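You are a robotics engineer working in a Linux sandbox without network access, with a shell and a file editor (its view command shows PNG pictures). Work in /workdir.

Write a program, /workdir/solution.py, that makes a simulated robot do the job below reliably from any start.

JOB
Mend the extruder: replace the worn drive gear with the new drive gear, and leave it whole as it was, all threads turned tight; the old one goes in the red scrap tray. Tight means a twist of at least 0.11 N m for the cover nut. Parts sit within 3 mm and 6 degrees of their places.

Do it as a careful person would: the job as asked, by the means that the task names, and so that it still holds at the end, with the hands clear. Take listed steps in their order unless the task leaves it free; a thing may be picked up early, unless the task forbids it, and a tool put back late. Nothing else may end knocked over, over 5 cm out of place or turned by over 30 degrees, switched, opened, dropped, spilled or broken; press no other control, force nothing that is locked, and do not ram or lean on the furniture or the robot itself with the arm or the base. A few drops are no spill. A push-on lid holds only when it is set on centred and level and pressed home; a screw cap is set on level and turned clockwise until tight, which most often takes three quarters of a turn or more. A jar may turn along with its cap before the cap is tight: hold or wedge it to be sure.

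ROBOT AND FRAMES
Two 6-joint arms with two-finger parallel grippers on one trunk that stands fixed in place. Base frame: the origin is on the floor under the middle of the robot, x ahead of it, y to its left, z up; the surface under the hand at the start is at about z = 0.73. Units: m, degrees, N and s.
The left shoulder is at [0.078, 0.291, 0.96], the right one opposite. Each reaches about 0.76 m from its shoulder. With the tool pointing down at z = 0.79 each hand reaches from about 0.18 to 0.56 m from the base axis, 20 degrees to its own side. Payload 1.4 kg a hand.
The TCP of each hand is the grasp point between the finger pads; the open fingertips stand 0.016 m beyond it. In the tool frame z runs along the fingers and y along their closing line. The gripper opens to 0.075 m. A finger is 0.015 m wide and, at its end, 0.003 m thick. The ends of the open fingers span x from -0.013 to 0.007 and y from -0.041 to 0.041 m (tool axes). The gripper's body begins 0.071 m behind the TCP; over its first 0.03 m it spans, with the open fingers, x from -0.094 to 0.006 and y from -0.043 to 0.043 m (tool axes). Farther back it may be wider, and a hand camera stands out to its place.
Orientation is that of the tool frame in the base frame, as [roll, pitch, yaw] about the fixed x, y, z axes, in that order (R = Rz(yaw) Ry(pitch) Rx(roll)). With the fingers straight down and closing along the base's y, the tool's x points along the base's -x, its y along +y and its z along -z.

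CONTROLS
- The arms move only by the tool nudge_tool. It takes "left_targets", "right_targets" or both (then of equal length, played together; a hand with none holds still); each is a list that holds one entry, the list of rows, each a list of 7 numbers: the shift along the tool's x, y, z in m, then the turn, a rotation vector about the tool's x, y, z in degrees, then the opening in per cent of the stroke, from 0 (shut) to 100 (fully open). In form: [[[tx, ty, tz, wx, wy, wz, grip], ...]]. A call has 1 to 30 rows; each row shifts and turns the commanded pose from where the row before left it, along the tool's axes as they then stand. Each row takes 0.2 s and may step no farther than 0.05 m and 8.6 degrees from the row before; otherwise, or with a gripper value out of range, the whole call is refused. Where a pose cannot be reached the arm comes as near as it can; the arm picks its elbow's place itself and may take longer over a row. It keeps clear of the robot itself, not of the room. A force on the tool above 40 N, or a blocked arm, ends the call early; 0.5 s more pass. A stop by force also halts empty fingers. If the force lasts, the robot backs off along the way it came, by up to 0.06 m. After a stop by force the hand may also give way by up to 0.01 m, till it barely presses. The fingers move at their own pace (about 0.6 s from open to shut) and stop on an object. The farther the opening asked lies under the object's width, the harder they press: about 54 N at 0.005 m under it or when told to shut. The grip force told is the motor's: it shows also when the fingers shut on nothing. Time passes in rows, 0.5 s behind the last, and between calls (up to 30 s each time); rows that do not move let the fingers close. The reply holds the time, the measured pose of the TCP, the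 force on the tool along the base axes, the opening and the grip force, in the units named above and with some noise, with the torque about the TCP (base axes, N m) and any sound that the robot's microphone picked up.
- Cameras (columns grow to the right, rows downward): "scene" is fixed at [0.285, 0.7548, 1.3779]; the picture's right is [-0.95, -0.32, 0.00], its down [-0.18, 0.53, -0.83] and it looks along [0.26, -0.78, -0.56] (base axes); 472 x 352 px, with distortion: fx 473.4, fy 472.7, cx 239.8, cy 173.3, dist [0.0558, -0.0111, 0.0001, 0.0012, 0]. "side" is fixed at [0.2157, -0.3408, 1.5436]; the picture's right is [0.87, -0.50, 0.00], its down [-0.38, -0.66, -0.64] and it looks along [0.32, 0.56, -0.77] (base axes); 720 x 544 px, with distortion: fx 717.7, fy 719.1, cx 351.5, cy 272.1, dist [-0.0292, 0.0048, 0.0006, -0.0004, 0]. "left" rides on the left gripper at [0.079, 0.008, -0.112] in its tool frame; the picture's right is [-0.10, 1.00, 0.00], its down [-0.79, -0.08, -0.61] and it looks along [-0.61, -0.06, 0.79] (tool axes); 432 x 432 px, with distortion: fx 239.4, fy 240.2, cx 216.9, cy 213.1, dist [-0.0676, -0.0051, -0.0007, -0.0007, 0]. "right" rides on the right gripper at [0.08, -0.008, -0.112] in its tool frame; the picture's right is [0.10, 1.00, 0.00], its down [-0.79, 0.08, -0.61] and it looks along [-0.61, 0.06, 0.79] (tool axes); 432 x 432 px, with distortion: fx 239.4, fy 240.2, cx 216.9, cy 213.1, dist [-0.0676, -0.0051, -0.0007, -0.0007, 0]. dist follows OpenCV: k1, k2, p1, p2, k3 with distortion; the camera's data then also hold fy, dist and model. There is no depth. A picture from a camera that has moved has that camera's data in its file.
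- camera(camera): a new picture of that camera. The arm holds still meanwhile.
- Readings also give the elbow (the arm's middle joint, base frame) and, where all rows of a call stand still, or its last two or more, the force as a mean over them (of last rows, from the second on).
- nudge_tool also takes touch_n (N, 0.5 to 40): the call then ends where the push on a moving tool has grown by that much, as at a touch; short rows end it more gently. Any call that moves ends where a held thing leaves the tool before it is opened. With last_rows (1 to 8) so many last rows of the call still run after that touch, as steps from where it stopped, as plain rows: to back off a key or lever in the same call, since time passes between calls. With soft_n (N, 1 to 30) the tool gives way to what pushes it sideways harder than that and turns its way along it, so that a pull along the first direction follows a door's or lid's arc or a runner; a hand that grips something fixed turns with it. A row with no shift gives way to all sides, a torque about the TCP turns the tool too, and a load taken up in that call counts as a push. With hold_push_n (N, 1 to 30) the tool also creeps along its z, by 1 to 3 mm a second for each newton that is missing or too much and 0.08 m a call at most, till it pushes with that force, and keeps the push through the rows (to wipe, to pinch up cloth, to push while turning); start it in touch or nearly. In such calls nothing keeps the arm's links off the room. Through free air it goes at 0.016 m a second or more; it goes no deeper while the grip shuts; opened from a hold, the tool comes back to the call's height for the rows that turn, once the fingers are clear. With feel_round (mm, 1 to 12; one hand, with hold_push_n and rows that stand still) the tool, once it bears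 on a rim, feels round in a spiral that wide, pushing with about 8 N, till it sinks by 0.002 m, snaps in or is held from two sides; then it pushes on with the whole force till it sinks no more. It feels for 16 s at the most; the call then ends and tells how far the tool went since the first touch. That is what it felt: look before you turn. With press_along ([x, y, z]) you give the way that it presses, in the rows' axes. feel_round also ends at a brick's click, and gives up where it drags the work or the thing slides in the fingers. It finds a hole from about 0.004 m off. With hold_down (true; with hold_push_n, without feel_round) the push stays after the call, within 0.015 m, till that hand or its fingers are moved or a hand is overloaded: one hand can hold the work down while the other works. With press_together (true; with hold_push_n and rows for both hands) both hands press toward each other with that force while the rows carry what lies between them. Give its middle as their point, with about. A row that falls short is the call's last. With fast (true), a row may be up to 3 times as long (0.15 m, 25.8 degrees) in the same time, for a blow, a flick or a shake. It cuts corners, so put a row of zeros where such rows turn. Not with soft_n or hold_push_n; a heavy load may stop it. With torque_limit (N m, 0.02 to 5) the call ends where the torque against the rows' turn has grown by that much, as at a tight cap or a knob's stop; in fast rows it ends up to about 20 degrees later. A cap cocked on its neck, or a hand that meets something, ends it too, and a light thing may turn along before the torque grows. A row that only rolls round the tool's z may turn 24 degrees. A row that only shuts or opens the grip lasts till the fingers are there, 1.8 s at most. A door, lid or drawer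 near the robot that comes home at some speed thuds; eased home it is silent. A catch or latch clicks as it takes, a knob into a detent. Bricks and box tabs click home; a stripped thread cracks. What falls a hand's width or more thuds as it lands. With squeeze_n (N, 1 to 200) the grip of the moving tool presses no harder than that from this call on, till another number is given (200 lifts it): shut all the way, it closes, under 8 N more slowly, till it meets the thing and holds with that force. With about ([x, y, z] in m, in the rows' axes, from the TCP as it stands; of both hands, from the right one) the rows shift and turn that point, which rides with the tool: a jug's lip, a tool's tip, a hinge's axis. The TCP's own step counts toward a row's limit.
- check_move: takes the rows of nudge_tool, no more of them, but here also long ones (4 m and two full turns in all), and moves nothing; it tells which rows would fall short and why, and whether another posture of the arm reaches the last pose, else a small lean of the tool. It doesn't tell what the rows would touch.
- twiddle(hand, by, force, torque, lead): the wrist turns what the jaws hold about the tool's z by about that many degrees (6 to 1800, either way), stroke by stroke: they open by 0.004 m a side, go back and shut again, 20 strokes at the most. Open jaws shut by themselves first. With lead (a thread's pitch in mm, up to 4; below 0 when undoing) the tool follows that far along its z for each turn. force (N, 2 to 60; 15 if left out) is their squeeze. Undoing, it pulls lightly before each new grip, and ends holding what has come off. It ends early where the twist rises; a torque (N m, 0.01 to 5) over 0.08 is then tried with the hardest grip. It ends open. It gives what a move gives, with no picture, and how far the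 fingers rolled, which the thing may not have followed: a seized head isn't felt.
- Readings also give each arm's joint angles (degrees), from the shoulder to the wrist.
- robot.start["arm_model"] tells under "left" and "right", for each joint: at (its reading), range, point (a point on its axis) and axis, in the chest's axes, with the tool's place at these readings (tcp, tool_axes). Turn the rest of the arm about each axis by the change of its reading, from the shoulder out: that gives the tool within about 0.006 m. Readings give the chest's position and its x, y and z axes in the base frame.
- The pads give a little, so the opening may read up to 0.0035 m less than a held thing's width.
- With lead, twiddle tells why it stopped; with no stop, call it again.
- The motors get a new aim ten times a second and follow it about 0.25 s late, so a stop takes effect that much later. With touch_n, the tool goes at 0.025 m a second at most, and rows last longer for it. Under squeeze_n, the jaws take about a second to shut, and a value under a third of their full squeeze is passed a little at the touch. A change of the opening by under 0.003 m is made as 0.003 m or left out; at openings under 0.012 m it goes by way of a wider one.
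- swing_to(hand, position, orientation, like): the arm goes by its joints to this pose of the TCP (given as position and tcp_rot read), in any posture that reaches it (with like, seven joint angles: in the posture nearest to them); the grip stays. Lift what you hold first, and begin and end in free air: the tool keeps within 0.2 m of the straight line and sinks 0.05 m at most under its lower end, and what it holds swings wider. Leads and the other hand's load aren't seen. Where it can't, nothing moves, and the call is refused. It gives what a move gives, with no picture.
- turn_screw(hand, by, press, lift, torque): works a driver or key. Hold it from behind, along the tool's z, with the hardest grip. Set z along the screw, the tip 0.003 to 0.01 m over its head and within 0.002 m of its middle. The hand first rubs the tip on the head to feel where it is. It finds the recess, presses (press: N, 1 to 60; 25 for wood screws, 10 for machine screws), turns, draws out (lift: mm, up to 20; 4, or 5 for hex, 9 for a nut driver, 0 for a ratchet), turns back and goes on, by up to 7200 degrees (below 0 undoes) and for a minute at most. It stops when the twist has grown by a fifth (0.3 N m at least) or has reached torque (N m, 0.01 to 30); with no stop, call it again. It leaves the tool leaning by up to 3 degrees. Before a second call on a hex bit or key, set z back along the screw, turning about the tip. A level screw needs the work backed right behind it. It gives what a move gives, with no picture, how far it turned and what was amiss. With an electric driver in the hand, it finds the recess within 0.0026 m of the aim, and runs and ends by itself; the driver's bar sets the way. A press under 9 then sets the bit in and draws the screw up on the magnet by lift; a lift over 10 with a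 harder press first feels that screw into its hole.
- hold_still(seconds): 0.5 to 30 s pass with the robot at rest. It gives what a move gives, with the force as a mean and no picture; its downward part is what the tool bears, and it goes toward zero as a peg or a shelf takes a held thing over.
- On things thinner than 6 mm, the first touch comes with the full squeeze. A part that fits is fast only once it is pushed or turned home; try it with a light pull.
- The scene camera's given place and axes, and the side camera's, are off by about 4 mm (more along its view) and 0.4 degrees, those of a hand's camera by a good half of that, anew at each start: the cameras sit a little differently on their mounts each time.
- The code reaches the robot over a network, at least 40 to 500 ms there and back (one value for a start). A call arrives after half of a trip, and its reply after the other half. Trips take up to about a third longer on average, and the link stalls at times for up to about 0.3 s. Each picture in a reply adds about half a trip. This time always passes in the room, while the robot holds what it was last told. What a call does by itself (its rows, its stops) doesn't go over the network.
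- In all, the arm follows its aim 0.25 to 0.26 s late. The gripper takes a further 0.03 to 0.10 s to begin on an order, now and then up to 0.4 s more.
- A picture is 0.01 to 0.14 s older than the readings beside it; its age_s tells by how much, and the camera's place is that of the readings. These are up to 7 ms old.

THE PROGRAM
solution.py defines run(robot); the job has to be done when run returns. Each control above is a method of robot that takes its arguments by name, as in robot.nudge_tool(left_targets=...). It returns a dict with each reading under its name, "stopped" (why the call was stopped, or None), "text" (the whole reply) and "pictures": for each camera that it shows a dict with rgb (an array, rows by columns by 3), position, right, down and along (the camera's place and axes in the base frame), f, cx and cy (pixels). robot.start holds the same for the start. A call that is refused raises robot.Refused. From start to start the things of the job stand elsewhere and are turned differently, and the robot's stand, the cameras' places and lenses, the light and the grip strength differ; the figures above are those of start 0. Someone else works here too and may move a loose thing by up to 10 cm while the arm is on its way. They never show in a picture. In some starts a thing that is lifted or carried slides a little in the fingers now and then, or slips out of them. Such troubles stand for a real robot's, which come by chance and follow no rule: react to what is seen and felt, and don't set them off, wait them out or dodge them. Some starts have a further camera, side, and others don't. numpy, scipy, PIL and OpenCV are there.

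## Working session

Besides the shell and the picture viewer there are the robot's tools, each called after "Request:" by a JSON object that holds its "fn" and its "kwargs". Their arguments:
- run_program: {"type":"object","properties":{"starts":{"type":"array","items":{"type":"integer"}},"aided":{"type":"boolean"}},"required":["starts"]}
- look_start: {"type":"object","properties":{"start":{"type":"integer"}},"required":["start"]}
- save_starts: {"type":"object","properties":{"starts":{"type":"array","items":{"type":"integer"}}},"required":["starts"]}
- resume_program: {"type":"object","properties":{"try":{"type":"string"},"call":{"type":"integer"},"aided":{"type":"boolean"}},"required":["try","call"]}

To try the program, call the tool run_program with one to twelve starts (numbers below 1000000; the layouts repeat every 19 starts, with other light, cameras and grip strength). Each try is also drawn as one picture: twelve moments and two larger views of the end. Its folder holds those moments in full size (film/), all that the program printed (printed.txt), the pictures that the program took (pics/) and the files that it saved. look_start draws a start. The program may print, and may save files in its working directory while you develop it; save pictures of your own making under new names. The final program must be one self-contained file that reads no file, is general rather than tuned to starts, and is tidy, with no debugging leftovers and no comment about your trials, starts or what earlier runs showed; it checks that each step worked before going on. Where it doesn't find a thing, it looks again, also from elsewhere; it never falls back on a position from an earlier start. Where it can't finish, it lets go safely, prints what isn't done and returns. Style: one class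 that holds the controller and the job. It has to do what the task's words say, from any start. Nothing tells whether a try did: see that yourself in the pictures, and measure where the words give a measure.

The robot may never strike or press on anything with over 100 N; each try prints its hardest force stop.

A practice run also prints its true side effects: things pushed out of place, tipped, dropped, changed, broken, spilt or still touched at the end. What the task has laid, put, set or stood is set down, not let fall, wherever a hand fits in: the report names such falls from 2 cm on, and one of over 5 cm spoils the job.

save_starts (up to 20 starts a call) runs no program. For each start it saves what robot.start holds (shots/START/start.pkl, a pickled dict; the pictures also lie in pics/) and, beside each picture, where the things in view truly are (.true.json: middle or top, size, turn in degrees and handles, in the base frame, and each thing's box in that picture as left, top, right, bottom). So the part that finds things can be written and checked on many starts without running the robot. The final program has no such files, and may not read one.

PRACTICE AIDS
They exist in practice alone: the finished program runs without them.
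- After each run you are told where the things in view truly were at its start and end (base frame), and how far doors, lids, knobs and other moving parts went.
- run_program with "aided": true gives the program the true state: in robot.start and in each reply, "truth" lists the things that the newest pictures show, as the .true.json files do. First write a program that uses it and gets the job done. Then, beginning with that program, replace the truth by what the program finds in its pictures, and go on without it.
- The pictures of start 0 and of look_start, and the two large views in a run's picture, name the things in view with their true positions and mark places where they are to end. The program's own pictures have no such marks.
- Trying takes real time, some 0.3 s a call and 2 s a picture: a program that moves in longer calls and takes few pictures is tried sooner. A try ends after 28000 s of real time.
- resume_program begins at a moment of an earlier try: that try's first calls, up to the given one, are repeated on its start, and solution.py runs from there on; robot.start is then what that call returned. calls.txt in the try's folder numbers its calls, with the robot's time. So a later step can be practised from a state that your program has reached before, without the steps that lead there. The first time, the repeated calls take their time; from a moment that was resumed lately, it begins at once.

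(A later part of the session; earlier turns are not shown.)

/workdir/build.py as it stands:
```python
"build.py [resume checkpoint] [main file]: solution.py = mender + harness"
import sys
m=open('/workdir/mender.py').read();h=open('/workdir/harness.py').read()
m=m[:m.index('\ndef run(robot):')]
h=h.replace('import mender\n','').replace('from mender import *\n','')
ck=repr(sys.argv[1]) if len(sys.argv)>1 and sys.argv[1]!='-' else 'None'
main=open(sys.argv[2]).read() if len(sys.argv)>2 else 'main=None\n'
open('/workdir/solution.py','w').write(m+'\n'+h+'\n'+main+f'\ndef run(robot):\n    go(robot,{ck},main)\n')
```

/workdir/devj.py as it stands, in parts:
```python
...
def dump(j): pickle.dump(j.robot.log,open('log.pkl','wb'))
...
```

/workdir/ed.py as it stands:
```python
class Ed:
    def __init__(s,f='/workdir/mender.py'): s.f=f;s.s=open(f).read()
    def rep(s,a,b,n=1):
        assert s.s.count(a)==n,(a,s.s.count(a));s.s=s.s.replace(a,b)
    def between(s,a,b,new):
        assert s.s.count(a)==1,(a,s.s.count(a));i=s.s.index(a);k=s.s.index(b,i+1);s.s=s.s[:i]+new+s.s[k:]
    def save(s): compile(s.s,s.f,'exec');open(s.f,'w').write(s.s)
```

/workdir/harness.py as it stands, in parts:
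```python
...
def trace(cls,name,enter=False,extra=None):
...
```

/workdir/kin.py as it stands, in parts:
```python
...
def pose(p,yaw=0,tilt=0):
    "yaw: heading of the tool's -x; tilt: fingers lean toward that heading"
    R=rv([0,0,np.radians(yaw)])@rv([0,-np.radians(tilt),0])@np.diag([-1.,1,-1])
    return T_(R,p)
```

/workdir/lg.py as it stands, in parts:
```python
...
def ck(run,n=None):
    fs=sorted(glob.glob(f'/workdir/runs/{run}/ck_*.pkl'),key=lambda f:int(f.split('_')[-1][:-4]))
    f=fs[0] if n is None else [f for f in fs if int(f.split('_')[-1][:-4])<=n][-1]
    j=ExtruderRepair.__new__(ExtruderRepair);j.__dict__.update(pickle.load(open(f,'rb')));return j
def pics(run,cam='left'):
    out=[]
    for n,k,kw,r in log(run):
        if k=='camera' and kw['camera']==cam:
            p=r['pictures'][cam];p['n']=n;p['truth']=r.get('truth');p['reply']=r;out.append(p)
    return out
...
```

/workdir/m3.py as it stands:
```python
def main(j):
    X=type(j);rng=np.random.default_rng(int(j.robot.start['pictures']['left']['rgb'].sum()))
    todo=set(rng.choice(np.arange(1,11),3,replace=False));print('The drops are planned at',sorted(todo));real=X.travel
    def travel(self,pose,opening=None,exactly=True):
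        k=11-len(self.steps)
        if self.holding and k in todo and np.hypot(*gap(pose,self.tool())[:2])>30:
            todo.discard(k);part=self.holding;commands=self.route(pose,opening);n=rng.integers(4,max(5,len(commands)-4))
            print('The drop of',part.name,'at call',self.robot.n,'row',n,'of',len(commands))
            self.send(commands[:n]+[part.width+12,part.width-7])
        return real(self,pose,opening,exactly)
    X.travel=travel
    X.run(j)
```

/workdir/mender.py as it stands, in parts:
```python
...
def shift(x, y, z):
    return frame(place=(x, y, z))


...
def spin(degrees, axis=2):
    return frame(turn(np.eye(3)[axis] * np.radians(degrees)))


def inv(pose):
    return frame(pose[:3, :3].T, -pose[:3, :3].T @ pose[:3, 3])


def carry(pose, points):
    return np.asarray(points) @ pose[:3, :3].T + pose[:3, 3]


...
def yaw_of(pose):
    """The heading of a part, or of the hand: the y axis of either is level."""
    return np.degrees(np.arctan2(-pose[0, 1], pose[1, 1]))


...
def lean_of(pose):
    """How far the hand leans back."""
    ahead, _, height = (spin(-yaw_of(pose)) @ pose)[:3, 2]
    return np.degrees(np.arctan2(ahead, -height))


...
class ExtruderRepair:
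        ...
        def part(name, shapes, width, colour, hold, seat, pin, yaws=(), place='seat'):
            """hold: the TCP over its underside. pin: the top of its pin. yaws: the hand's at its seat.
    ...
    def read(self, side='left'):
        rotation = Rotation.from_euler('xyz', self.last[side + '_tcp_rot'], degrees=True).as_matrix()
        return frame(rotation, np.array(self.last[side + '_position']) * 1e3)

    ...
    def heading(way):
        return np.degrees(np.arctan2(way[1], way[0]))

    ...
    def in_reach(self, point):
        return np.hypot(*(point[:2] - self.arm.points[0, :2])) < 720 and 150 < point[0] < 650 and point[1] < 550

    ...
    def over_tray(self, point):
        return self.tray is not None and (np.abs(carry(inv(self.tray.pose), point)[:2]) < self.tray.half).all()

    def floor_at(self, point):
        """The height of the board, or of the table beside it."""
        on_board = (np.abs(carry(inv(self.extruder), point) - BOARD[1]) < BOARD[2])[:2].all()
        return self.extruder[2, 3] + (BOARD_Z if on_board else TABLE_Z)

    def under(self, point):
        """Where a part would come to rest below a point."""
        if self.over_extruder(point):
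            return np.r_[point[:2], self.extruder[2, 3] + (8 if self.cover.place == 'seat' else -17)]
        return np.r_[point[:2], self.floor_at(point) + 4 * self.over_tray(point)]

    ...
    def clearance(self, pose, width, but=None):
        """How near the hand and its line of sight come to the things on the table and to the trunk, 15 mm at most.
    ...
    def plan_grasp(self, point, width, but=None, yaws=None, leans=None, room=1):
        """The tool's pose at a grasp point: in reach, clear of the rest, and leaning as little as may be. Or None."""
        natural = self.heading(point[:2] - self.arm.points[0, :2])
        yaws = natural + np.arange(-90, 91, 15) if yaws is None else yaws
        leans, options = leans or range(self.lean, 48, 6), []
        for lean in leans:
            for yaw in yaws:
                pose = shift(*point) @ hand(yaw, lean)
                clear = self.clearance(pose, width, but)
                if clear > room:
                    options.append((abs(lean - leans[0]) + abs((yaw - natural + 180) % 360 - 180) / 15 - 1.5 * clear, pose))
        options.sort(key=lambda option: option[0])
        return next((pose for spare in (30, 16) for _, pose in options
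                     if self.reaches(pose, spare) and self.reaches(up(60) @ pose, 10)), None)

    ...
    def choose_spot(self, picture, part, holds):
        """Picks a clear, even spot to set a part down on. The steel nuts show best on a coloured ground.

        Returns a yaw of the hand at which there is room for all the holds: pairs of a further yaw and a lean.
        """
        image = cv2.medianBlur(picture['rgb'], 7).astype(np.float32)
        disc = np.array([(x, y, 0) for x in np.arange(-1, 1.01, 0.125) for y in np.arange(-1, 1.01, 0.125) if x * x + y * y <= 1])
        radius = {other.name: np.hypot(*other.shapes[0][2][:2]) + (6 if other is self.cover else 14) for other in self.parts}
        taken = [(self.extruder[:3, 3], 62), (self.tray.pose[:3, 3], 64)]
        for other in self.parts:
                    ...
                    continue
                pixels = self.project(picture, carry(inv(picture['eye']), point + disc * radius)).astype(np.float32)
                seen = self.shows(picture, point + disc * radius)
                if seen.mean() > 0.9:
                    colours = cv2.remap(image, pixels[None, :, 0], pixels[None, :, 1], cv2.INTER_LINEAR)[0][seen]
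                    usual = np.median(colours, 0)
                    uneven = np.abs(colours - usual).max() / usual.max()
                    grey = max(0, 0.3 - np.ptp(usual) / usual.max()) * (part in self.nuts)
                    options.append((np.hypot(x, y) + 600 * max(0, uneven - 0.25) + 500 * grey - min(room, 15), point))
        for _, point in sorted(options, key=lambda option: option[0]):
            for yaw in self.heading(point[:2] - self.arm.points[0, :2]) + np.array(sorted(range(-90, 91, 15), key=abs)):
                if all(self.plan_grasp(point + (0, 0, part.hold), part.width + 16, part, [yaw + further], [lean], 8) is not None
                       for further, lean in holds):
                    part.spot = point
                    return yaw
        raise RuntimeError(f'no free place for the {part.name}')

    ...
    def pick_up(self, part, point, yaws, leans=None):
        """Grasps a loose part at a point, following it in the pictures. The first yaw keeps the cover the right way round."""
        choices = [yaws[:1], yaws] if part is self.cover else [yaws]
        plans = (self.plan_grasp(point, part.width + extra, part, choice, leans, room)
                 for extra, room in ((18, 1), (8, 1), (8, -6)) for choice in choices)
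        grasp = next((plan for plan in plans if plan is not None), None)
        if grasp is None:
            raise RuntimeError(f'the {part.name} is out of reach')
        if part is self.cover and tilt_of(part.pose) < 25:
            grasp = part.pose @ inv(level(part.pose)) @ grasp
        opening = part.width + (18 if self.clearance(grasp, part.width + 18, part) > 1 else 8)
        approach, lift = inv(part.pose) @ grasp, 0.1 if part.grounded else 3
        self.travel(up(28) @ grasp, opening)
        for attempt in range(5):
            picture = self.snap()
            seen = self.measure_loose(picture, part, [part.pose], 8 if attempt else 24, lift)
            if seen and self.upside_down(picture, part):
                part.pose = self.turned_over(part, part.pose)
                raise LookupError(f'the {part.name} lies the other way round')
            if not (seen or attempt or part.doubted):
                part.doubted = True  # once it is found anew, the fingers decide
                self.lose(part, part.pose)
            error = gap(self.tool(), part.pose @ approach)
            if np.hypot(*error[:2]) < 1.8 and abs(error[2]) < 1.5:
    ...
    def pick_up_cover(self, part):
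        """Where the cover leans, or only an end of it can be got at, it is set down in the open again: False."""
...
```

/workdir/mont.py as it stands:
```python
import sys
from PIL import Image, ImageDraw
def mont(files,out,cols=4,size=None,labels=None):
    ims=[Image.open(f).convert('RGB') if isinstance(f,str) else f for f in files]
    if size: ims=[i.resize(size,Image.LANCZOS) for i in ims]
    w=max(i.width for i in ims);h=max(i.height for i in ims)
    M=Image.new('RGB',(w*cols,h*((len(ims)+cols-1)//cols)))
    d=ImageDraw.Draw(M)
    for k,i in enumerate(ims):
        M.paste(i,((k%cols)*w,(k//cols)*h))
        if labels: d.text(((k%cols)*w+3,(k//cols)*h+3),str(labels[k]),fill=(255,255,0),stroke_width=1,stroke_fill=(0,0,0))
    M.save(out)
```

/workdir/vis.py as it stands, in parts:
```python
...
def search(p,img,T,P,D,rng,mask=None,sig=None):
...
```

```bash
cd /workdir && cp mender.py mender_v050.py; sed -n '172,188p;466,700p' runs/047_start86/trace.txt | sed -f F.sed | sed 's/  */ /g' | cut -c1-175 | grep -v "follow_load\|travel(\|glide(\|settle(\|put_on(\|set_on(\|fetch(\| inspect(.*)$\|measure_extruder\|sight(\|stroke(" | head -100
```

```text
The drop of cover nut 2 at call 90 row 4 of 18
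Trying again: the cover nut 2 is not where it should be.
 91 266 find(cover nut 2)
 93 269 measure_loose(pic,cover nut 2,26,3,0.55) -> False [506.9 103.1 860.1]<-27.1 -30.8 47.3 y-26 t1> q0.33 TRUE [463. 103. 746.] y-144 t180 
 93 269 inspect(cover nut 2,[506.9 103.1 743.2]) -> False 
 96 276 spot_steel(pic,cover nut 2) -> ([468.2 104.7 743.2],[612.9 14.6 743.2],[548.4 496.6 734.2]) 
 98 310 measure_loose(pic,cover nut 2,26,3,0.55) -> True [469.8 107.3 748.3]<-64.1 -26.7 -64.6 y0 t0> q0.81 TRUE [463. 103. 746.] y-144 t180 
 98 310 upside_down(pic,cover nut 2) -> True 
 98 310 inspect(cover nut 2,[468.2 104.7 743.2],0.55) -> True 
 98 310 take_off(cover nut 2)
MARK take_off cover call 98
MARK put_on cover nut 2 call 239
 239 653 tip_over(cover nut 2)
 242 658 choose_spot(pic,cover nut 2) -> -78.67 [373.9 193.8 734.2] E[533.9 133.8 804.2] lean20 off[ 0.3 -1. 0.5 -2. 1.8 -1.3][1.5 1.2 3.5]
 242 658 pick_up(cover nut 2,[469.8 107.3 760.9],None)
 244 664 measure_loose(pic,cover nut 2,24,3) -> False [469.8 107.3 748.3]<-64.1 -26.7 -47.3 y0 t0> q0.00 TRUE [463. 103. 746.] y-144 t180 
Trying again: the cover nut 2 is not where it should be.
 244 664 find(cover nut 2)
 246 669 measure_loose(pic,cover nut 2,26,3,0.55) -> True [468.9 106.6 748.7]<-65.0 -27.4 -64.2 y0 t0> q0.92 TRUE [463. 103. 746.] y-144 t180 
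 246 669 upside_down(pic,cover nut 2) -> True 
 246 669 inspect(cover nut 2,[469.8 107.3 743.2]) -> True 
 246 669 tip_over(cover nut 2)
 249 678 choose_spot(pic,cover nut 2) -> -78.67 [373.9 193.8 734.2] E[533.9 133.8 804.2] lean20 off[ 0.3 -1. 0.5 -2. 1.8 -1.3][1.5 1.2 3.5]
 249 678 pick_up(cover nut 2,[468.9 106.6 761.3],None)
 251 685 measure_loose(pic,cover nut 2,24,3) -> True [469.8 108.4 748.3]<-64.0 -25.5 -47.3 y0 t0> q0.58 TRUE [463. 103. 746.] y-144 t180 
 251 685 upside_down(pic,cover nut 2) -> False 
 253 688 measure_loose(pic,cover nut 2,8,3) -> True [467.7 109.8 748.7]<-66.1 -24.1 -46.9 y0 t0> q0.52 TRUE [463. 103. 746.] y-144 t180 
 253 688 upside_down(pic,cover nut 2) -> False 
 255 692 measure_loose(pic,cover nut 2,8,3) -> True [466.3 110.3 748.8]<-67.6 -23.7 -46.8 y0 t0> q0.56 TRUE [463. 103. 746.] y-144 t180 
 255 692 upside_down(pic,cover nut 2) -> False 
 257 695 measure_loose(pic,cover nut 2,8,3) -> True [467.1 109. 748.7]<-66.8 -24.9 -46.8 y0 t0> q0.51 TRUE [463. 103. 746.] y-144 t180 
 257 695 upside_down(pic,cover nut 2) -> False 
Trying again: the cover nut 2 is not where it should be.
 259 698 find(cover nut 2)
 261 702 measure_loose(pic,cover nut 2,26,3,0.55) -> True [474.5 102.6 748.9]<-59.3 -31.3 -46.7 y0 t0> q0.80 TRUE [469. 99. 746.] y-134 t180 
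 261 702 upside_down(pic,cover nut 2) -> False 
 261 702 inspect(cover nut 2,[467.1 109. 743.2]) -> True 
 261 702 tip_over(cover nut 2)
 264 711 choose_spot(pic,cover nut 2) -> -78.67 [373.9 193.8 734.2] E[533.9 133.8 804.2] lean20 off[ 0.3 -1. 0.5 -2. 1.8 -1.3][1.5 1.2 3.5]
 264 711 pick_up(cover nut 2,[474.5 102.6 761.4],None)
 266 718 measure_loose(pic,cover nut 2,24,3) -> True [473.1 103.6 749.6]<-60.8 -30.4 -46.0 y0 t0> q0.66 TRUE [469. 99. 746.] y-134 t180 
 266 718 upside_down(pic,cover nut 2) -> False 
 268 722 measure_loose(pic,cover nut 2,8,3) -> True [474.4 104.4 748.2]<-59.4 -29.6 -47.3 y0 t0> q0.57 TRUE [469. 99. 746.] y-134 t180 
 268 722 upside_down(pic,cover nut 2) -> False 
 270 725 measure_loose(pic,cover nut 2,8,3) -> True [473.9 104.6 748.2]<-60.0 -29.3 -47.4 y0 t0> q0.62 TRUE [469. 99. 746.] y-134 t180 
 270 725 upside_down(pic,cover nut 2) -> False 
 271 727 close_on(cover nut 2,<-60.0 -29.3 -47.4 y0 t0>) -> <-68.2 -27.9 -43.9 y-10 t45> w20.7 g50 
 272 727 measure_loose(pic,cover nut 2,6,3,0.50) -> True [482. 101. 748.3]<-51.9 -32.9 -47.3 y0 t0> q0.57 TRUE [472. 99. 747.] y-146 t176 
The drop of cover nut 2 at call 272 row 11 of 24
 ! 273 None heard: thud
Trying again: the cover nut 2 is not where it should be.
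 273 731 find(cover nut 2)
 275 734 measure_loose(pic,cover nut 2,26,3,0.55) -> False [440.4 134.4 860.1]<-91.2 -3.9 63.1 y-22 t34> q0.25 TRUE [526. 165. 815.] y-121 t0 
 275 734 inspect(cover nut 2,[440.4 134.4 743.2]) -> False 
 278 742 spot_steel(pic,cover nut 2) -> ([389.8 194.4 734.2],[508.6 153.5 743.2],[521.5 183.9 743.2],[559.7 -34.5 747.2],[320. 140.5 734.2]) 
 280 776 measure_loose(pic,cover nut 2,26,3,0.55) -> True [391.7 199.5 737.5]<-142.5 65.3 -75.4 y0 t0> q0.88 TRUE [386. 195. 737.] y-144 t180 
 280 776 upside_down(pic,cover nut 2) -> True 
 280 776 inspect(cover nut 2,[389.8 194.4 734.2],0.55) -> True 
 280 776 tip_over(cover nut 2)
 283 784 choose_spot(pic,cover nut 2) -> -104.98 [373.9 118.8 734.2] E[533.9 133.8 804.2] lean20 off[ 0.3 -1. 0.5 -2. 1.8 -1.3][1.5 1.2 3.5]
 283 784 pick_up(cover nut 2,[391.7 199.5 750.1],None)
 285 792 measure_loose(pic,cover nut 2,24,3) -> True [392.2 199.6 737.2]<-142.0 65.4 -58.4 y0 t0> q0.83 TRUE [386. 195. 737.] y-144 t180 
 285 792 upside_down(pic,cover nut 2) -> False 
 287 795 measure_loose(pic,cover nut 2,8,3) -> True [391.2 199.9 737.7]<-143.0 65.7 -57.8 y0 t0> q0.62 TRUE [386. 195. 737.] y-144 t180 
 287 795 upside_down(pic,cover nut 2) -> False 
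 289 799 measure_loose(pic,cover nut 2,8,3) -> True [391.6 198.8 737.4]<-142.6 64.6 -58.1 y0 t0> q0.73 TRUE [386. 195. 737.] y-144 t180 
 289 799 upside_down(pic,cover nut 2) -> False 
 290 801 close_on(cover nut 2,<-142.6 64.6 -58.1 y0 t0>) -> <-152.1 68.6 -54.7 y-17 t45> w20.8 g49 
 291 801 measure_loose(pic,cover nut 2,6,3,0.50) -> True [393.3 199. 737.2]<-140.9 64.8 -58.4 y0 t0> q0.64 TRUE [386. 195. 737.] y-144 t179 
 ! 292 stopped in row 5 (left hand): the held thing left the tool; the commanded pose is now the measured one stopped in row 5 (left hand): the held thing left the tool; the c
Trying again: the cover nut 2 is not where it should be.
 292 802 find(cover nut 2)
 294 807 measure_loose(pic,cover nut 2,26,3,0.55) -> False [393.3 199.5 804.1]<-140.9 65.4 8.5 y0 t1> q0.30 TRUE [361. 185. 737.] y-169 t180 
 294 807 inspect(cover nut 2,[393.3 199.5 734.2]) -> False 
 297 815 spot_steel(pic,cover nut 2) -> ([366.3 189.5 734.2],[502.3 118. 743.2],[505.9 151.3 743.2]) 
 299 849 measure_loose(pic,cover nut 2,26,3,0.55) -> True [365.9 189.3 737.5]<-168.2 55.0 -75.3 y0 t0> q0.82 TRUE [361. 185. 737.] y-169 t180 
 299 849 upside_down(pic,cover nut 2) -> True 
 299 849 inspect(cover nut 2,[366.3 189.5 734.2],0.55) -> True 
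 299 849 tip_over(cover nut 2)
 302 857 choose_spot(pic,cover nut 2) -> -104.98 [373.9 118.8 734.2] E[533.9 133.8 804.2] lean20 off[ 0.3 -1. 0.5 -2. 1.8 -1.3][1.5 1.2 3.5]
 302 857 pick_up(cover nut 2,[365.9 189.3 750.1],None)
 304 864 measure_loose(pic,cover nut 2,24,3) -> True [367.7 188.9 736.7]<-166.5 54.6 -58.8 y0 t0> q0.81 TRUE [361. 185. 737.] y-169 t180 
 304 864 upside_down(pic,cover nut 2) -> False 
 306 868 measure_loose(pic,cover nut 2,8,3) -> True [387.1 178.3 736. ]<-147.0 44.1 -59.6 y0 t0> q0.47 TRUE [361. 185. 737.] y-169 t180 
 306 868 upside_down(pic,cover nut 2) -> False 
 308 871 measure_loose(pic,cover nut 2,8,3) -> False [387.1 178.3 736. ]<-147.0 44.1 -59.6 y0 t0> q0.35 TRUE [361. 185. 737.] y-169 t180 
 310 875 measure_loose(pic,cover nut 2,8,3) -> False [387.1 178.3 736. ]<-147.0 44.1 -59.6 y0 t0> q0.39 TRUE [361. 185. 737.] y-169 t180 
Trying again: the cover nut 2 is not where it should be.
 312 877 find(cover nut 2)
 314 883 measure_loose(pic,cover nut 2,26,3,0.55) -> False [387.1 178.3 736. ]<-147.0 44.1 -59.6 y0 t0> q0.34 TRUE [358. 181. 737.] y-171 t180 
 314 883 inspect(cover nut 2,[387.1 178.3 734.2]) -> False 
 317 891 spot_steel(pic,cover nut 2) -> ([363.5 181.3 734.2],[298.1 141.3 734.2],[328.1 391.8 734.2],[509.3 119.1 743.2],[328.2 344.6 734.2],[328. 439.4 734.2]) 
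 319 925 measure_loose(pic,cover nut 2,26,3,0.55) -> True [363.2 184.8 737. ]<-170.8 50.5 -75.8 y0 t0> q0.83 TRUE [358. 181. 737.] y-171 t180 
 319 925 upside_down(pic,cover nut 2) -> True 
 319 925 inspect(cover nut 2,[363.5 181.3 734.2],0.55) -> True 
 319 925 tip_over(cover nut 2)
 322 933 choose_spot(pic,cover nut 2) -> -71.02 [373.9 238.8 734.2] E[533.9 133.8 804.2] lean20 off[ 0.3 -1. 0.5 -2. 1.8 -1.3][1.5 1.2 3.5]
 322 933 pick_up(cover nut 2,[363.2 184.8 749.6],None)
 324 940 measure_loose(pic,cover nut 2,24,3) -> True [364.3 185.1 736.8]<-169.8 50.8 -58.8 y0 t0> q0.80 TRUE [358. 181. 737.] y-171 t180 
 324 940 upside_down(pic,cover nut 2) -> False 
```

```bash
cd /workdir && cat > z5.py <<'EOF'
"Monte Carlo: parts moved by up to 100 mm"
from lg import *
import re,json
from multiprocessing import Pool
def one(run):
    t=open(f'runs/{run}/trace.txt').read();m=re.search(r'MARK put_on new gear call (\d+)',t)
    if not m: return []
    j=ck(run,int(m[1]));rng=np.random.default_rng(1);out=[]
    if j.gear.pose is None: return []
    j.gear.place='loose';j.gear.pose=shift(*j.under(j.gear.pose[:3,3]))
    for p in j.parts:
        if not hasattr(p,'misses'): p.misses=[]
    for p in(j.gear,j.cover,*j.nuts,j.wheel):
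        if p.place!='loose': continue
        old=p.pose;k=0
        for _ in range(200):
            if k>=16: break
            a=rng.uniform(0,360);d=rng.uniform(60,100);pt=j.under(old[:3,3]+carry(spin(a),(d,0,0)));pose=shift(*pt)@spin(yaw_of(old))
            half=p.shapes[0][2];rim=carry(pose,np.array([(x,y,0) for x in np.linspace(-1,1,5) for y in np.linspace(-1,1,9)])*half)
            if len({j.floor_at(r) for r in rim})>1 or any(j.over_tray(r) or (np.abs(carry(inv(j.extruder),r)[:2])<(34,45)).all() for r in rim): continue
            if any(q is not p and q.place=='loose' and (np.abs(carry(inv(q.pose),rim)[:,:2])<q.shapes[0][2][:2]+2).all(1).any() for q in j.parts): continue
            k+=1;p.pose=pose
            v=any(j.plan_grasp(pt+(0,0,p.hold+h),p.width+18,p,room=8) is not None for h in(28,60,100))
            res=[]
            def pick(part,point,yaws,leans=None):
                g=next((g for e,r in((18,1),(8,1),(8,-6)) for g in [j.plan_grasp(point,part.width+e,part,yaws,leans,r)] if g is not None),None)
                res.append(None if g is None else (j.clearance(g,part.width+8,part),lean_of(g),carry(inv(pose),point)[1]))
            j.pick_up=pick;j.park=lambda part:None
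            if p is j.cover: j.pick_up_cover(p)
            else: pick(p,pt+(0,0,p.hold),None)
            out.append((run,p.name,pt.round(),(pt-j.extruder[:3,3]).round(),j.in_reach(pt),v,res[0]))
        p.pose=old
    return out
runs=[f'047_start{s}' for s in range(79,91)]+[f'040_start{s}' for s in(50,53,55,57,58,62,63)]+[f'039_start{s}' for s in(54,56,59)]
with Pool(2) as P: R=sum(P.map(one,runs,1),[])
pickle.dump(R,open('z5.pkl','wb'));print(len(R))
for name in sorted({r[1] for r in R}):
    A=[r for r in R if r[1]==name];print(name,len(A),'unreach',sum(not r[4] for r in A),'noview',sum(not r[5] for r in A),'nograsp',sum(r[6] is None for r in A),'tight',sum(r[6] is not None and r[6][0]<1 for r in A))
for r in [r for r in R if not r[4] or not r[5] or r[6] is None or r[6][0]<1][:45]: print(*r[:6],r[6] and np.round(r[6],1))
EOF
export OMP_NUM_THREADS=1 OPENBLAS_NUM_THREADS=1; time python3 z5.py; cat runs/047_*/trace.txt | grep "measure_loose(pic,[a-z 12]*,8," | grep -o "pic,[a-z ]*\|q0\.[0-9]*\|q1\.00" | paste - - | awk '{q=substr($NF,2)+0; n[$1$2]++; if(q<0.5)l[$1$2]++} END{for(k in n)if(n[k]>3)print k,n[k],l[k]+0}' | head
```

```text
1760
cover 352 unreach 0 noview 0 nograsp 1 tight 5
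cover nut 1 352 unreach 0 noview 0 nograsp 0 tight 2
cover nut 2 352 unreach 0 noview 0 nograsp 6 tight 8
feed wheel 352 unreach 0 noview 1 nograsp 7 tight 13
new gear 352 unreach 0 noview 0 nograsp 0 tight 5
047_start79 new gear [522. 130. 744.] [-11.  54. -61.] True True [ 0.8 42.   0. ]
047_start79 cover [552. 146. 744.] [ 20.  70. -61.] True True [  0.3  18.  -40. ]
047_start79 feed wheel [585.   8. 744.] [ 53. -68. -61.] True True [ 0.2 30.   0. ]
047_start80 feed wheel [527.  18. 743.] [  9. -64. -61.] True True None
047_start80 feed wheel [522.  16. 743.] [  5. -66. -61.] True True [-4.2 44.   0. ]
047_start81 cover nut 2 [545. 105. 743.] [ 23. -78. -61.] True True [-4.5 20.   0. ]
047_start81 feed wheel [507. 250. 743.] [-14.  67. -61.] True True [-2.3 20.   0. ]
047_start82 cover nut 2 [582.  26. 743.] [ 47. -58. -61.] True True [-4.4 42.  -0. ]
047_start82 cover nut 2 [595.  33. 743.] [ 59. -51. -61.] True True None
047_start82 cover nut 2 [560.  22. 743.] [ 25. -62. -61.] True True None
047_start83 feed wheel [534.  58. 746.] [ 10. -72. -61.] True True [-0.5 38.   0. ]
047_start83 feed wheel [531.  66. 746.] [  7. -64. -61.] True True [-5.2 44.  -0. ]
047_start84 cover [565. 150. 745.] [ 23.  72. -61.] True True [ -0.6  18.  -34. ]
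047_start84 feed wheel [530.  16. 745.] [-12. -62. -61.] True True [-1.8 46.   0. ]
047_start84 feed wheel [570.   7. 745.] [ 29. -71. -61.] True True [ 0. 46. -0.]
047_start84 feed wheel [539.   9. 745.] [ -3. -69. -61.] True True [-3.9 46.   0. ]
047_start85 feed wheel [554.  10. 744.] [ 37. -72. -61.] True True [-2.2 38.   0. ]
047_start85 feed wheel [525.  18. 744.] [  8. -63. -61.] True True None
047_start85 feed wheel [520.  16. 744.] [  4. -65. -61.] True True None
047_start85 feed wheel [521.  18. 744.] [  4. -64. -61.] True True None
047_start86 new gear [536.   6. 743.] [   2. -128.  -61.] True True [-2.5 20.   0. ]
047_start86 cover nut 2 [546.  70. 743.] [ 12. -64. -61.] True True [-0.1 44.   0. ]
047_start86 cover nut 2 [486. 171. 743.] [-48.  37. -61.] True True [-2.8 20.   0. ]
047_start87 new gear [600.  94. 743.] [ 61. -36. -61.] True True [ 0.3 26.   0. ]
047_start87 new gear [592. 101. 743.] [ 53. -29. -61.] True True [-5.2 32.   0. ]
047_start87 feed wheel [576.  58. 743.] [ 37. -72. -61.] True True [-1.3 20.   0. ]
047_start88 cover [540. 143. 744.] [ 22.  72. -61.] True True [  0.9  18.  -40. ]
047_start89 cover [556. 143. 744.] [ 22.  70. -61.] True True [  0.3  18.  -40. ]
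047_start89 cover nut 2 [546.  13. 744.] [ 13. -60. -61.] True True None
047_start89 cover nut 2 [543.   7. 744.] [ 10. -66. -61.] True True [-5.4 44.   0. ]
047_start90 cover [245. 158. 732.] [-278.   82.  -70.] True True None
047_start90 cover nut 2 [548.   8. 741.] [ 25. -68. -61.] True True [-4.9 38.   0. ]
047_start90 cover nut 2 [540.   8. 741.] [ 17. -68. -61.] True True [-3.7 38.   0. ]
047_start90 cover nut 2 [545.  13. 741.] [ 22. -63. -61.] True True None
047_start90 cover nut 2 [534.  14. 741.] [ 12. -62. -61.] True True None
040_start50 feed wheel [468.  36. 747.] [-52. -37. -61.] True True [-1.6 20.   0. ]
040_start50 feed wheel [574.  96. 747.] [ 54.  23. -61.] True True None
040_start55 new gear [475.  62. 743.] [-50. -19. -61.] True True [ 0. 26.  0.]
040_start55 cover nut 2 [534.  24. 743.] [  8. -58. -61.] True True None
040_start55 cover nut 2 [576.  20. 743.] [ 51. -62. -61.] True True [-1.6 26.   0. ]
040_start57 feed wheel [539.  51. 744.] [  9. -79. -61.] True True [-2.9 20.   0. ]
040_start62 feed wheel [526. 121. 744.] [  5. -61. -61.] True True [-4.9 38.   0. ]
040_start63 feed wheel [537.  22. 742.] [  2. -66. -61.] True True None
039_start54 feed wheel [543.  15. 745.] [  7. -64. -61.] True True None
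039_start56 cover [549. 154. 744.] [ 21.  73. -61.] True True [  0.3  18.  -40. ]
pic,covernut 46 5
pic,coverq1.00 6 0
pic,feedwheel 23 0
pic,coverq0.99 10 0
pic,worngear 7 0
pic,newgear 33 0
real	2m57.783s
user	5m35.697s
sys	0m0.200s
```

```bash
cd /workdir && cat > z6.py <<'EOF'
from lg import *
import re
from multiprocessing import Pool
R=pickle.load(open('z5.pkl','rb'))
def one(r):
    run=r[0];t=open(f'runs/{run}/trace.txt').read();m=re.search(r'MARK put_on new gear call (\d+)',t)
    j=ck(run,int(m[1]));j.gear.place='loose';j.gear.pose=shift(*j.under(j.gear.pose[:3,3]))
    p=[p for p in j.parts if p.name==r[1]][0];pt=r[2];p.pose=shift(*pt);point=pt+(0,0,p.hold);nat=j.heading(pt[:2]-j.arm.points[0,:2]);s=f'{run} {r[1]} {r[3]} was {r[6] and round(r[6][0],1)}'
    for yaws,leans in((nat+np.arange(-135,136,15),None),(nat+np.arange(-135,136,15),range(8,48,6)),(nat+np.arange(-135,136,7.5),range(8,56,4))):
        g=next((g for rm in(1,-6) for g in [j.plan_grasp(point,p.width+8,p,yaws,leans,rm)] if g is not None),None)
        s+=' | '+('none' if g is None else f'y{yaw_of(g):.0f} l{lean_of(g):.0f} c{j.clearance(g,p.width+8,p):.1f}')
    return s
with Pool(2) as P: print('\n'.join(P.map(one,[r for r in R if r[1]!='cover' and (r[6] is None or r[6][0]<-2)],1)))
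EOF
export OMP_NUM_THREADS=1 OPENBLAS_NUM_THREADS=1; time python3 z6.py
```

```text
047_start80 feed wheel [  9. -64. -61.] was None | none | none | y44 l52 c-1.5
047_start80 feed wheel [  5. -66. -61.] was -4.2 | y43 l44 c-4.2 | y43 l44 c-4.2 | y43 l52 c1.7
047_start81 cover nut 2 [ 23. -78. -61.] was -4.5 | y23 l20 c4.0 | y-97 l8 c8.6 | y-104 l8 c9.5
047_start81 feed wheel [-14.  67. -61.] was -2.3 | y-81 l38 c13.0 | y-81 l38 c13.0 | y-89 l36 c13.7
047_start82 cover nut 2 [ 47. -58. -61.] was -4.4 | y32 l42 c-3.9 | y-13 l26 c-5.8 | y32 l44 c-4.8
047_start82 cover nut 2 [ 59. -51. -61.] was None | none | none | y-49 l28 c-0.1
047_start82 cover nut 2 [ 25. -62. -61.] was None | none | none | y38 l52 c-3.1
047_start83 feed wheel [  7. -64. -61.] was -5.2 | y49 l44 c-5.4 | y-86 l14 c-5.8 | y49 l52 c1.2
047_start84 feed wheel [ -3. -69. -61.] was -3.9 | y29 l46 c-4.5 | y29 l44 c-5.6 | y36 l52 c1.8
047_start85 feed wheel [ 37. -72. -61.] was -2.2 | y30 l38 c-2.2 | y30 l38 c-2.2 | y-30 l24 c-3.4
047_start85 feed wheel [  8. -63. -61.] was None | none | none | y44 l52 c-3.3
047_start85 feed wheel [  4. -65. -61.] was None | none | none | y43 l52 c0.2
047_start85 feed wheel [  4. -64. -61.] was None | none | none | y44 l52 c-3.6
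047_start86 new gear [   2. -128.  -61.] was -2.5 | y-62 l38 c1.0 | y-62 l38 c1.0 | y-69 l28 c1.3
047_start86 cover nut 2 [-48.  37. -61.] was -2.8 | y-17 l32 c9.5 | y-17 l32 c9.5 | y-17 l32 c9.5
047_start87 new gear [ 53. -29. -61.] was -5.2 | y-81 l32 c-5.0 | y-81 l32 c-5.0 | y-36 l24 c-4.9
047_start89 cover nut 2 [ 13. -60. -61.] was None | none | none | none
047_start89 cover nut 2 [ 10. -66. -61.] was -5.4 | none | none | y36 l52 c2.1
047_start90 cover nut 2 [ 25. -68. -61.] was -4.9 | y29 l38 c-4.4 | y29 l38 c-4.4 | y37 l48 c4.6
047_start90 cover nut 2 [ 17. -68. -61.] was -3.7 | y29 l38 c-4.6 | y29 l38 c-4.6 | y36 l48 c4.2
047_start90 cover nut 2 [ 22. -63. -61.] was None | none | none | y37 l52 c-2.4
047_start90 cover nut 2 [ 12. -62. -61.] was None | none | none | y36 l52 c-4.9
040_start50 feed wheel [ 54.  23. -61.] was None | none | none | none
040_start55 cover nut 2 [  8. -58. -61.] was None | none | none | none
040_start57 feed wheel [  9. -79. -61.] was -2.9 | y18 l32 c1.5 | y18 l32 c1.5 | y18 l32 c1.5
040_start62 feed wheel [  5. -61. -61.] was -4.9 | y69 l38 c-4.3 | y-96 l14 c-5.6 | y61 l52 c1.1
040_start63 feed wheel [  2. -66. -61.] was None | none | none | y37 l52 c-3.3
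039_start54 feed wheel [  7. -64. -61.] was None | none | none | y37 l52 c-4.5
039_start56 cover nut 1 [  9. -67. -61.] was -4.5 | y29 l44 c-5.1 | y29 l44 c-5.1 | y37 l44 c-2.0
real	0m45.365s
user	1m18.605s
sys	0m0.296s
```

```bash
cd /workdir && cat > e_tmp.py <<'EOF'
from ed import Ed
e=Ed()
e.rep("options.append((np.hypot(x, y) + 600","options.append((np.hypot(x, y - 70) + 600")
e.rep('''"""Picks a clear, even spot to set a part down on. The steel nuts show best on a coloured ground.''','''"""Picks a clear, even spot for a part, towards the arm's own side. The steel nuts show best on a coloured ground.''')
e.rep("yaws = natural + np.arange(-90, 91, 15) if yaws is None else yaws","yaws = natural + np.arange(-120, 121, 7.5) if yaws is None else yaws")
e.rep("leans or range(self.lean, 48, 6), []","leans or range(self.lean, 49, 4), []")
e.rep("for extra, room in ((18, 1), (8, 1), (8, -6)) for choice","for extra, room in ((18, 1), (8, 1), (8, -2), (8, -6)) for choice")
e.rep("[part.pose], 8 if attempt else 24, lift)","[part.pose], 8 if attempt else 24, lift, 0.5 if attempt else 0.42)")
e.save()
s=open('z5.py').read()
s=s.replace("    for p in(j.gear,j.cover,*j.nuts,j.wheel):\n","""    n=int(re.search(r'(\\d+) +\\d+ +choose_spot',t)[1]);pic=[p for p in pics(run) if p['n']<=n][-1];was=[p.spot-j.extruder[:3,3] for p in(j.cover,*j.nuts,j.wheel)]
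    for p in(j.cover,*j.nuts,j.wheel): p.place='seat';p.pose=p.spot=None
    j.gear.place='lost';j.worn.pose=None;Y=[j.choose_spot(pic,p,[(0,j.lean)]) for p in(j.cover,*j.nuts,j.wheel)];j.gear.place='loose'
    for p,y in zip((j.cover,*j.nuts,j.wheel),Y): p.place='loose';p.pose=shift(*p.spot)@spin(y+90)
    print(run,[tuple(w[:2].round().astype(int).tolist()) for w in was],'->',[tuple((p.spot-j.extruder[:3,3])[:2].round().astype(int).tolist()) for p in(j.cover,*j.nuts,j.wheel)],flush=True)
    for p in(j.gear,j.cover,*j.nuts,j.wheel):
""").replace('z5.pkl','z7.pkl').replace('((18,1),(8,1),(8,-6))','((18,1),(8,1),(8,-2),(8,-6))').replace("r[6][0]<1][:45]","r[6][0]<-2][:45]").replace('k>=16','k>=10')
open('z7.py','w').write(s)
EOF
python3 e_tmp.py; export OMP_NUM_THREADS=1 OPENBLAS_NUM_THREADS=1; time python3 z7.py
```

```text
047_start79 [(-40, 120), (-160, 60), (-160, 135), (-40, -105)] -> [(5, 120), (-160, 75), (-175, 135), (-55, -105)]
047_start80 [(-40, 120), (-160, 60), (-160, 135), (-55, -90)] -> [(5, 135), (-160, 75), (-175, 135), (-55, -90)]
047_start81 [(-40, 120), (-160, 60), (-55, -90), (-175, -30)] -> [(5, 120), (-70, 75), (-160, 75), (-25, 210)]
047_start82 [(-40, 120), (-160, 60), (-40, -90), (35, 180)] -> [(5, 120), (-160, 75), (-70, 75), (-55, -90)]
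047_start83 [(5, 135), (-160, 60), (-160, 135), (-55, -90)] -> [(5, 135), (-160, 75), (-175, 135), (-55, -90)]
047_start84 [(-40, 120), (-160, 60), (-160, 135), (-55, -120)] -> [(-10, 120), (-160, 75), (-175, 135), (-55, -120)]
047_start85 [(-40, 120), (-160, 60), (-160, 135), (-55, -90)] -> [(-10, 120), (-160, 75), (-175, 135), (-55, -90)]
047_start86 [(-40, 120), (-160, 60), (-160, -15), (35, 180)] -> [(5, 120), (-160, 75), (-175, 135), (35, 210)]
047_start87 [(-40, 120), (-160, 60), (-160, -15), (-55, -90)] -> [(-10, 120), (-160, 75), (-175, 135), (35, 210)]
047_start88 [(-40, 120), (-160, 60), (-160, 135), (-55, -90)] -> [(5, 135), (-160, 75), (-175, 135), (-55, -90)]
047_start89 [(-40, 120), (-160, 75), (-55, -75), (35, 180)] -> [(5, 120), (-160, 75), (-175, 135), (-55, -90)]
047_start90 [(-190, 90), (-55, 75), (-55, -75), (35, 180)] -> [(-190, 90), (-55, 75), (35, 90), (35, 180)]
040_start50 [(-40, -120), (-160, 60), (-160, 135), (-55, 90)] -> [(5, 120), (-160, 75), (-160, 150), (-55, -90)]
040_start53 [(-40, 120), (-55, -90), (-160, 60), (35, 180)] -> [(-10, 120), (-160, 75), (-175, 135), (-55, -90)]
040_start55 [(-40, 120), (-160, 60), (-40, -105), (35, 180)] -> [(-10, 120), (-160, 75), (-175, 135), (-40, -105)]
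040_start57 [(-40, 120), (-160, 60), (-175, -15), (-55, -90)] -> [(-10, 120), (-160, 75), (-175, -15), (35, 210)]
040_start58 [(-40, 120), (-160, 60), (-160, 135), (-190, -30)] -> [(-10, 120), (-160, 75), (-220, 105), (35, 210)]
040_start62 [(-40, 120), (-160, 60), (-160, 135), (-55, -90)] -> [(-10, 120), (-160, 75), (-220, 105), (35, 210)]
040_start63 [(-40, 120), (-160, 60), (-160, 135), (-55, -90)] -> [(-10, 120), (-160, 75), (-175, 135), (-55, -90)]
039_start54 [(-40, 120), (-160, 60), (-160, 135), (-55, -90)] -> [(5, 120), (-160, 75), (-175, 135), (-55, -90)]
039_start56 [(-40, 120), (-55, -75), (-160, 60), (35, 180)] -> [(-10, 120), (-160, 75), (35, 195), (-190, 135)]
039_start59 [(-40, 120), (-160, 60), (-160, 135), (-190, -30)] -> [(-10, 120), (-160, 75), (-220, 105), (35, 210)]
1100
cover 220 unreach 0 noview 0 nograsp 1 tight 1
cover nut 1 220 unreach 0 noview 0 nograsp 0 tight 0
cover nut 2 220 unreach 0 noview 11 nograsp 5 tight 4
feed wheel 220 unreach 0 noview 0 nograsp 0 tight 3
new gear 220 unreach 0 noview 0 nograsp 0 tight 3
047_start90 cover [243. 160. 732.] [-280.   84.  -70.] True True None
047_start90 cover nut 2 [581.  79. 741.] [ 58.   3. -61.] True True [-2.5 20.  -0. ]
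040_start58 cover nut 2 [229. 343. 735.] [-296.  168.  -70.] True False [-4.3 20.   0. ]
040_start58 cover nut 2 [234. 270. 735.] [-292.   95.  -70.] True False [-1.1 20.  -0. ]
040_start58 cover nut 2 [228. 340. 735.] [-297.  165.  -70.] True False None
040_start62 cover nut 2 [224. 350. 735.] [-296.  168.  -70.] True False None
040_start62 cover nut 2 [239. 225. 735.] [-282.   43.  -70.] True False [ 5.4 20.   0. ]
040_start62 cover nut 2 [229. 277. 735.] [-292.   95.  -70.] True False [-4.2 20.  -0. ]
040_start62 cover nut 2 [223. 346. 735.] [-297.  165.  -70.] True False None
039_start59 cover nut 2 [234. 218. 734.] [-282.   43.  -70.] True False [ 1.1 44.   0. ]
039_start59 cover nut 2 [225. 271. 734.] [-292.   95.  -70.] True False None
039_start59 cover nut 2 [219. 340. 734.] [-297.  165.  -70.] True False None
039_start59 cover nut 2 [237. 335. 734.] [-279.  159.  -70.] True False [ 1.2 24.   0. ]
real	6m53.997s
user	13m16.603s
sys	0m1.411s
```

```bash
cd /workdir && cat > e_tmp.py <<'EOF'
from ed import Ed
e=Ed()
e.rep("""                    options.append((np.hypot(x, y - 70) + 600 * max(0, uneven - 0.25) + 500 * grey - min(room, 15), point))
""","""                    awkward = abs(np.hypot(x, y) - 155) + max(0, -y) / 3 + 2 * max(0, -160 - x) - min(room, 15)
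                    options.append((awkward + 600 * max(0, uneven - 0.25) + 500 * grey, point))
""")
e.rep('''"""Picks a clear, even spot for a part, towards the arm's own side. The steel nuts show best on a coloured ground.''','''"""Picks a clear, even spot for a part, with room to work. The steel nuts show best on a coloured ground.''')
e.save()
EOF
python3 e_tmp.py; export OMP_NUM_THREADS=1 OPENBLAS_NUM_THREADS=1; sed -i 's/k>=10/k>=8/' z7.py; time python3 z7.py | sed 's/\[(.*->//'
```

```text
047_start80  [(-40, 150), (-160, 60), (-160, 135), (-55, -120)]
047_start79  [(-40, 150), (-160, 60), (-160, 135), (-55, -120)]
047_start81  [(-40, 150), (-160, 60), (-160, 135), (-175, -30)]
047_start82  [(-40, 150), (-160, 60), (-160, 135), (-55, -120)]
047_start83  [(35, 150), (-160, 60), (-160, 135), (-55, 120)]
047_start84  [(-40, 150), (-160, 60), (-160, 135), (-55, -120)]
047_start85  [(-40, 150), (-160, 60), (-160, 135), (-55, -120)]
047_start86  [(-40, 150), (-160, 60), (-160, -15), (-160, 135)]
047_start87  [(-40, 150), (-160, 60), (-160, -15), (-160, 135)]
047_start88  [(35, 150), (-160, 60), (-160, 135), (-55, 120)]
047_start89  [(-40, 150), (-160, 75), (-175, 135), (-55, -120)]
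047_start90  [(-190, 90), (-70, 135), (35, 165), (-55, -120)]
040_start50  [(35, 150), (-160, 60), (-160, 135), (-55, 120)]
040_start53  [(-40, 150), (-160, 60), (-160, 135), (-55, -120)]
040_start55  [(-40, 150), (-160, 60), (-160, 135), (-40, -120)]
040_start57  [(-40, 150), (-160, 60), (-160, 135), (35, 210)]
040_start58  [(-40, 150), (-160, 60), (-160, 135), (35, 210)]
040_start62  [(-40, 150), (-160, 60), (-160, 135), (-175, -30)]
040_start63  [(-40, 150), (-160, 60), (-160, 135), (-55, -120)]
039_start54  [(-40, 150), (-160, 60), (-160, 135), (-55, -120)]
039_start56  [(-40, 150), (-160, 60), (-160, 135), (-220, -30)]
039_start59  [(-40, 150), (-160, 60), (-160, 135), (35, 210)]
880
cover 176 unreach 0 noview 1 nograsp 1 tight 5
cover nut 1 176 unreach 0 noview 0 nograsp 0 tight 1
cover nut 2 176 unreach 0 noview 0 nograsp 0 tight 0
feed wheel 176 unreach 0 noview 0 nograsp 0 tight 1
new gear 176 unreach 0 noview 0 nograsp 0 tight 3
047_start86 cover [537. 216. 743.] [  3.  82. -61.] True True [-3.2 48.   0. ]
047_start90 cover [234. 175. 732.] [-289.   99.  -70.] True False None
047_start90 cover nut 1 [511. 136. 741.] [-12.  60. -61.] True True [-4.8 28.   0. ]
047_start90 feed wheel [535.   9. 741.] [ 12. -67. -61.] True True [-2.8 48.   0. ]
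real	5m23.307s
user	10m2.913s
sys	0m1.427s
```

```bash
cd /workdir && cp mender.py mender_v051.py && python3 build.py - m3.py
```

```text
(no output)
```

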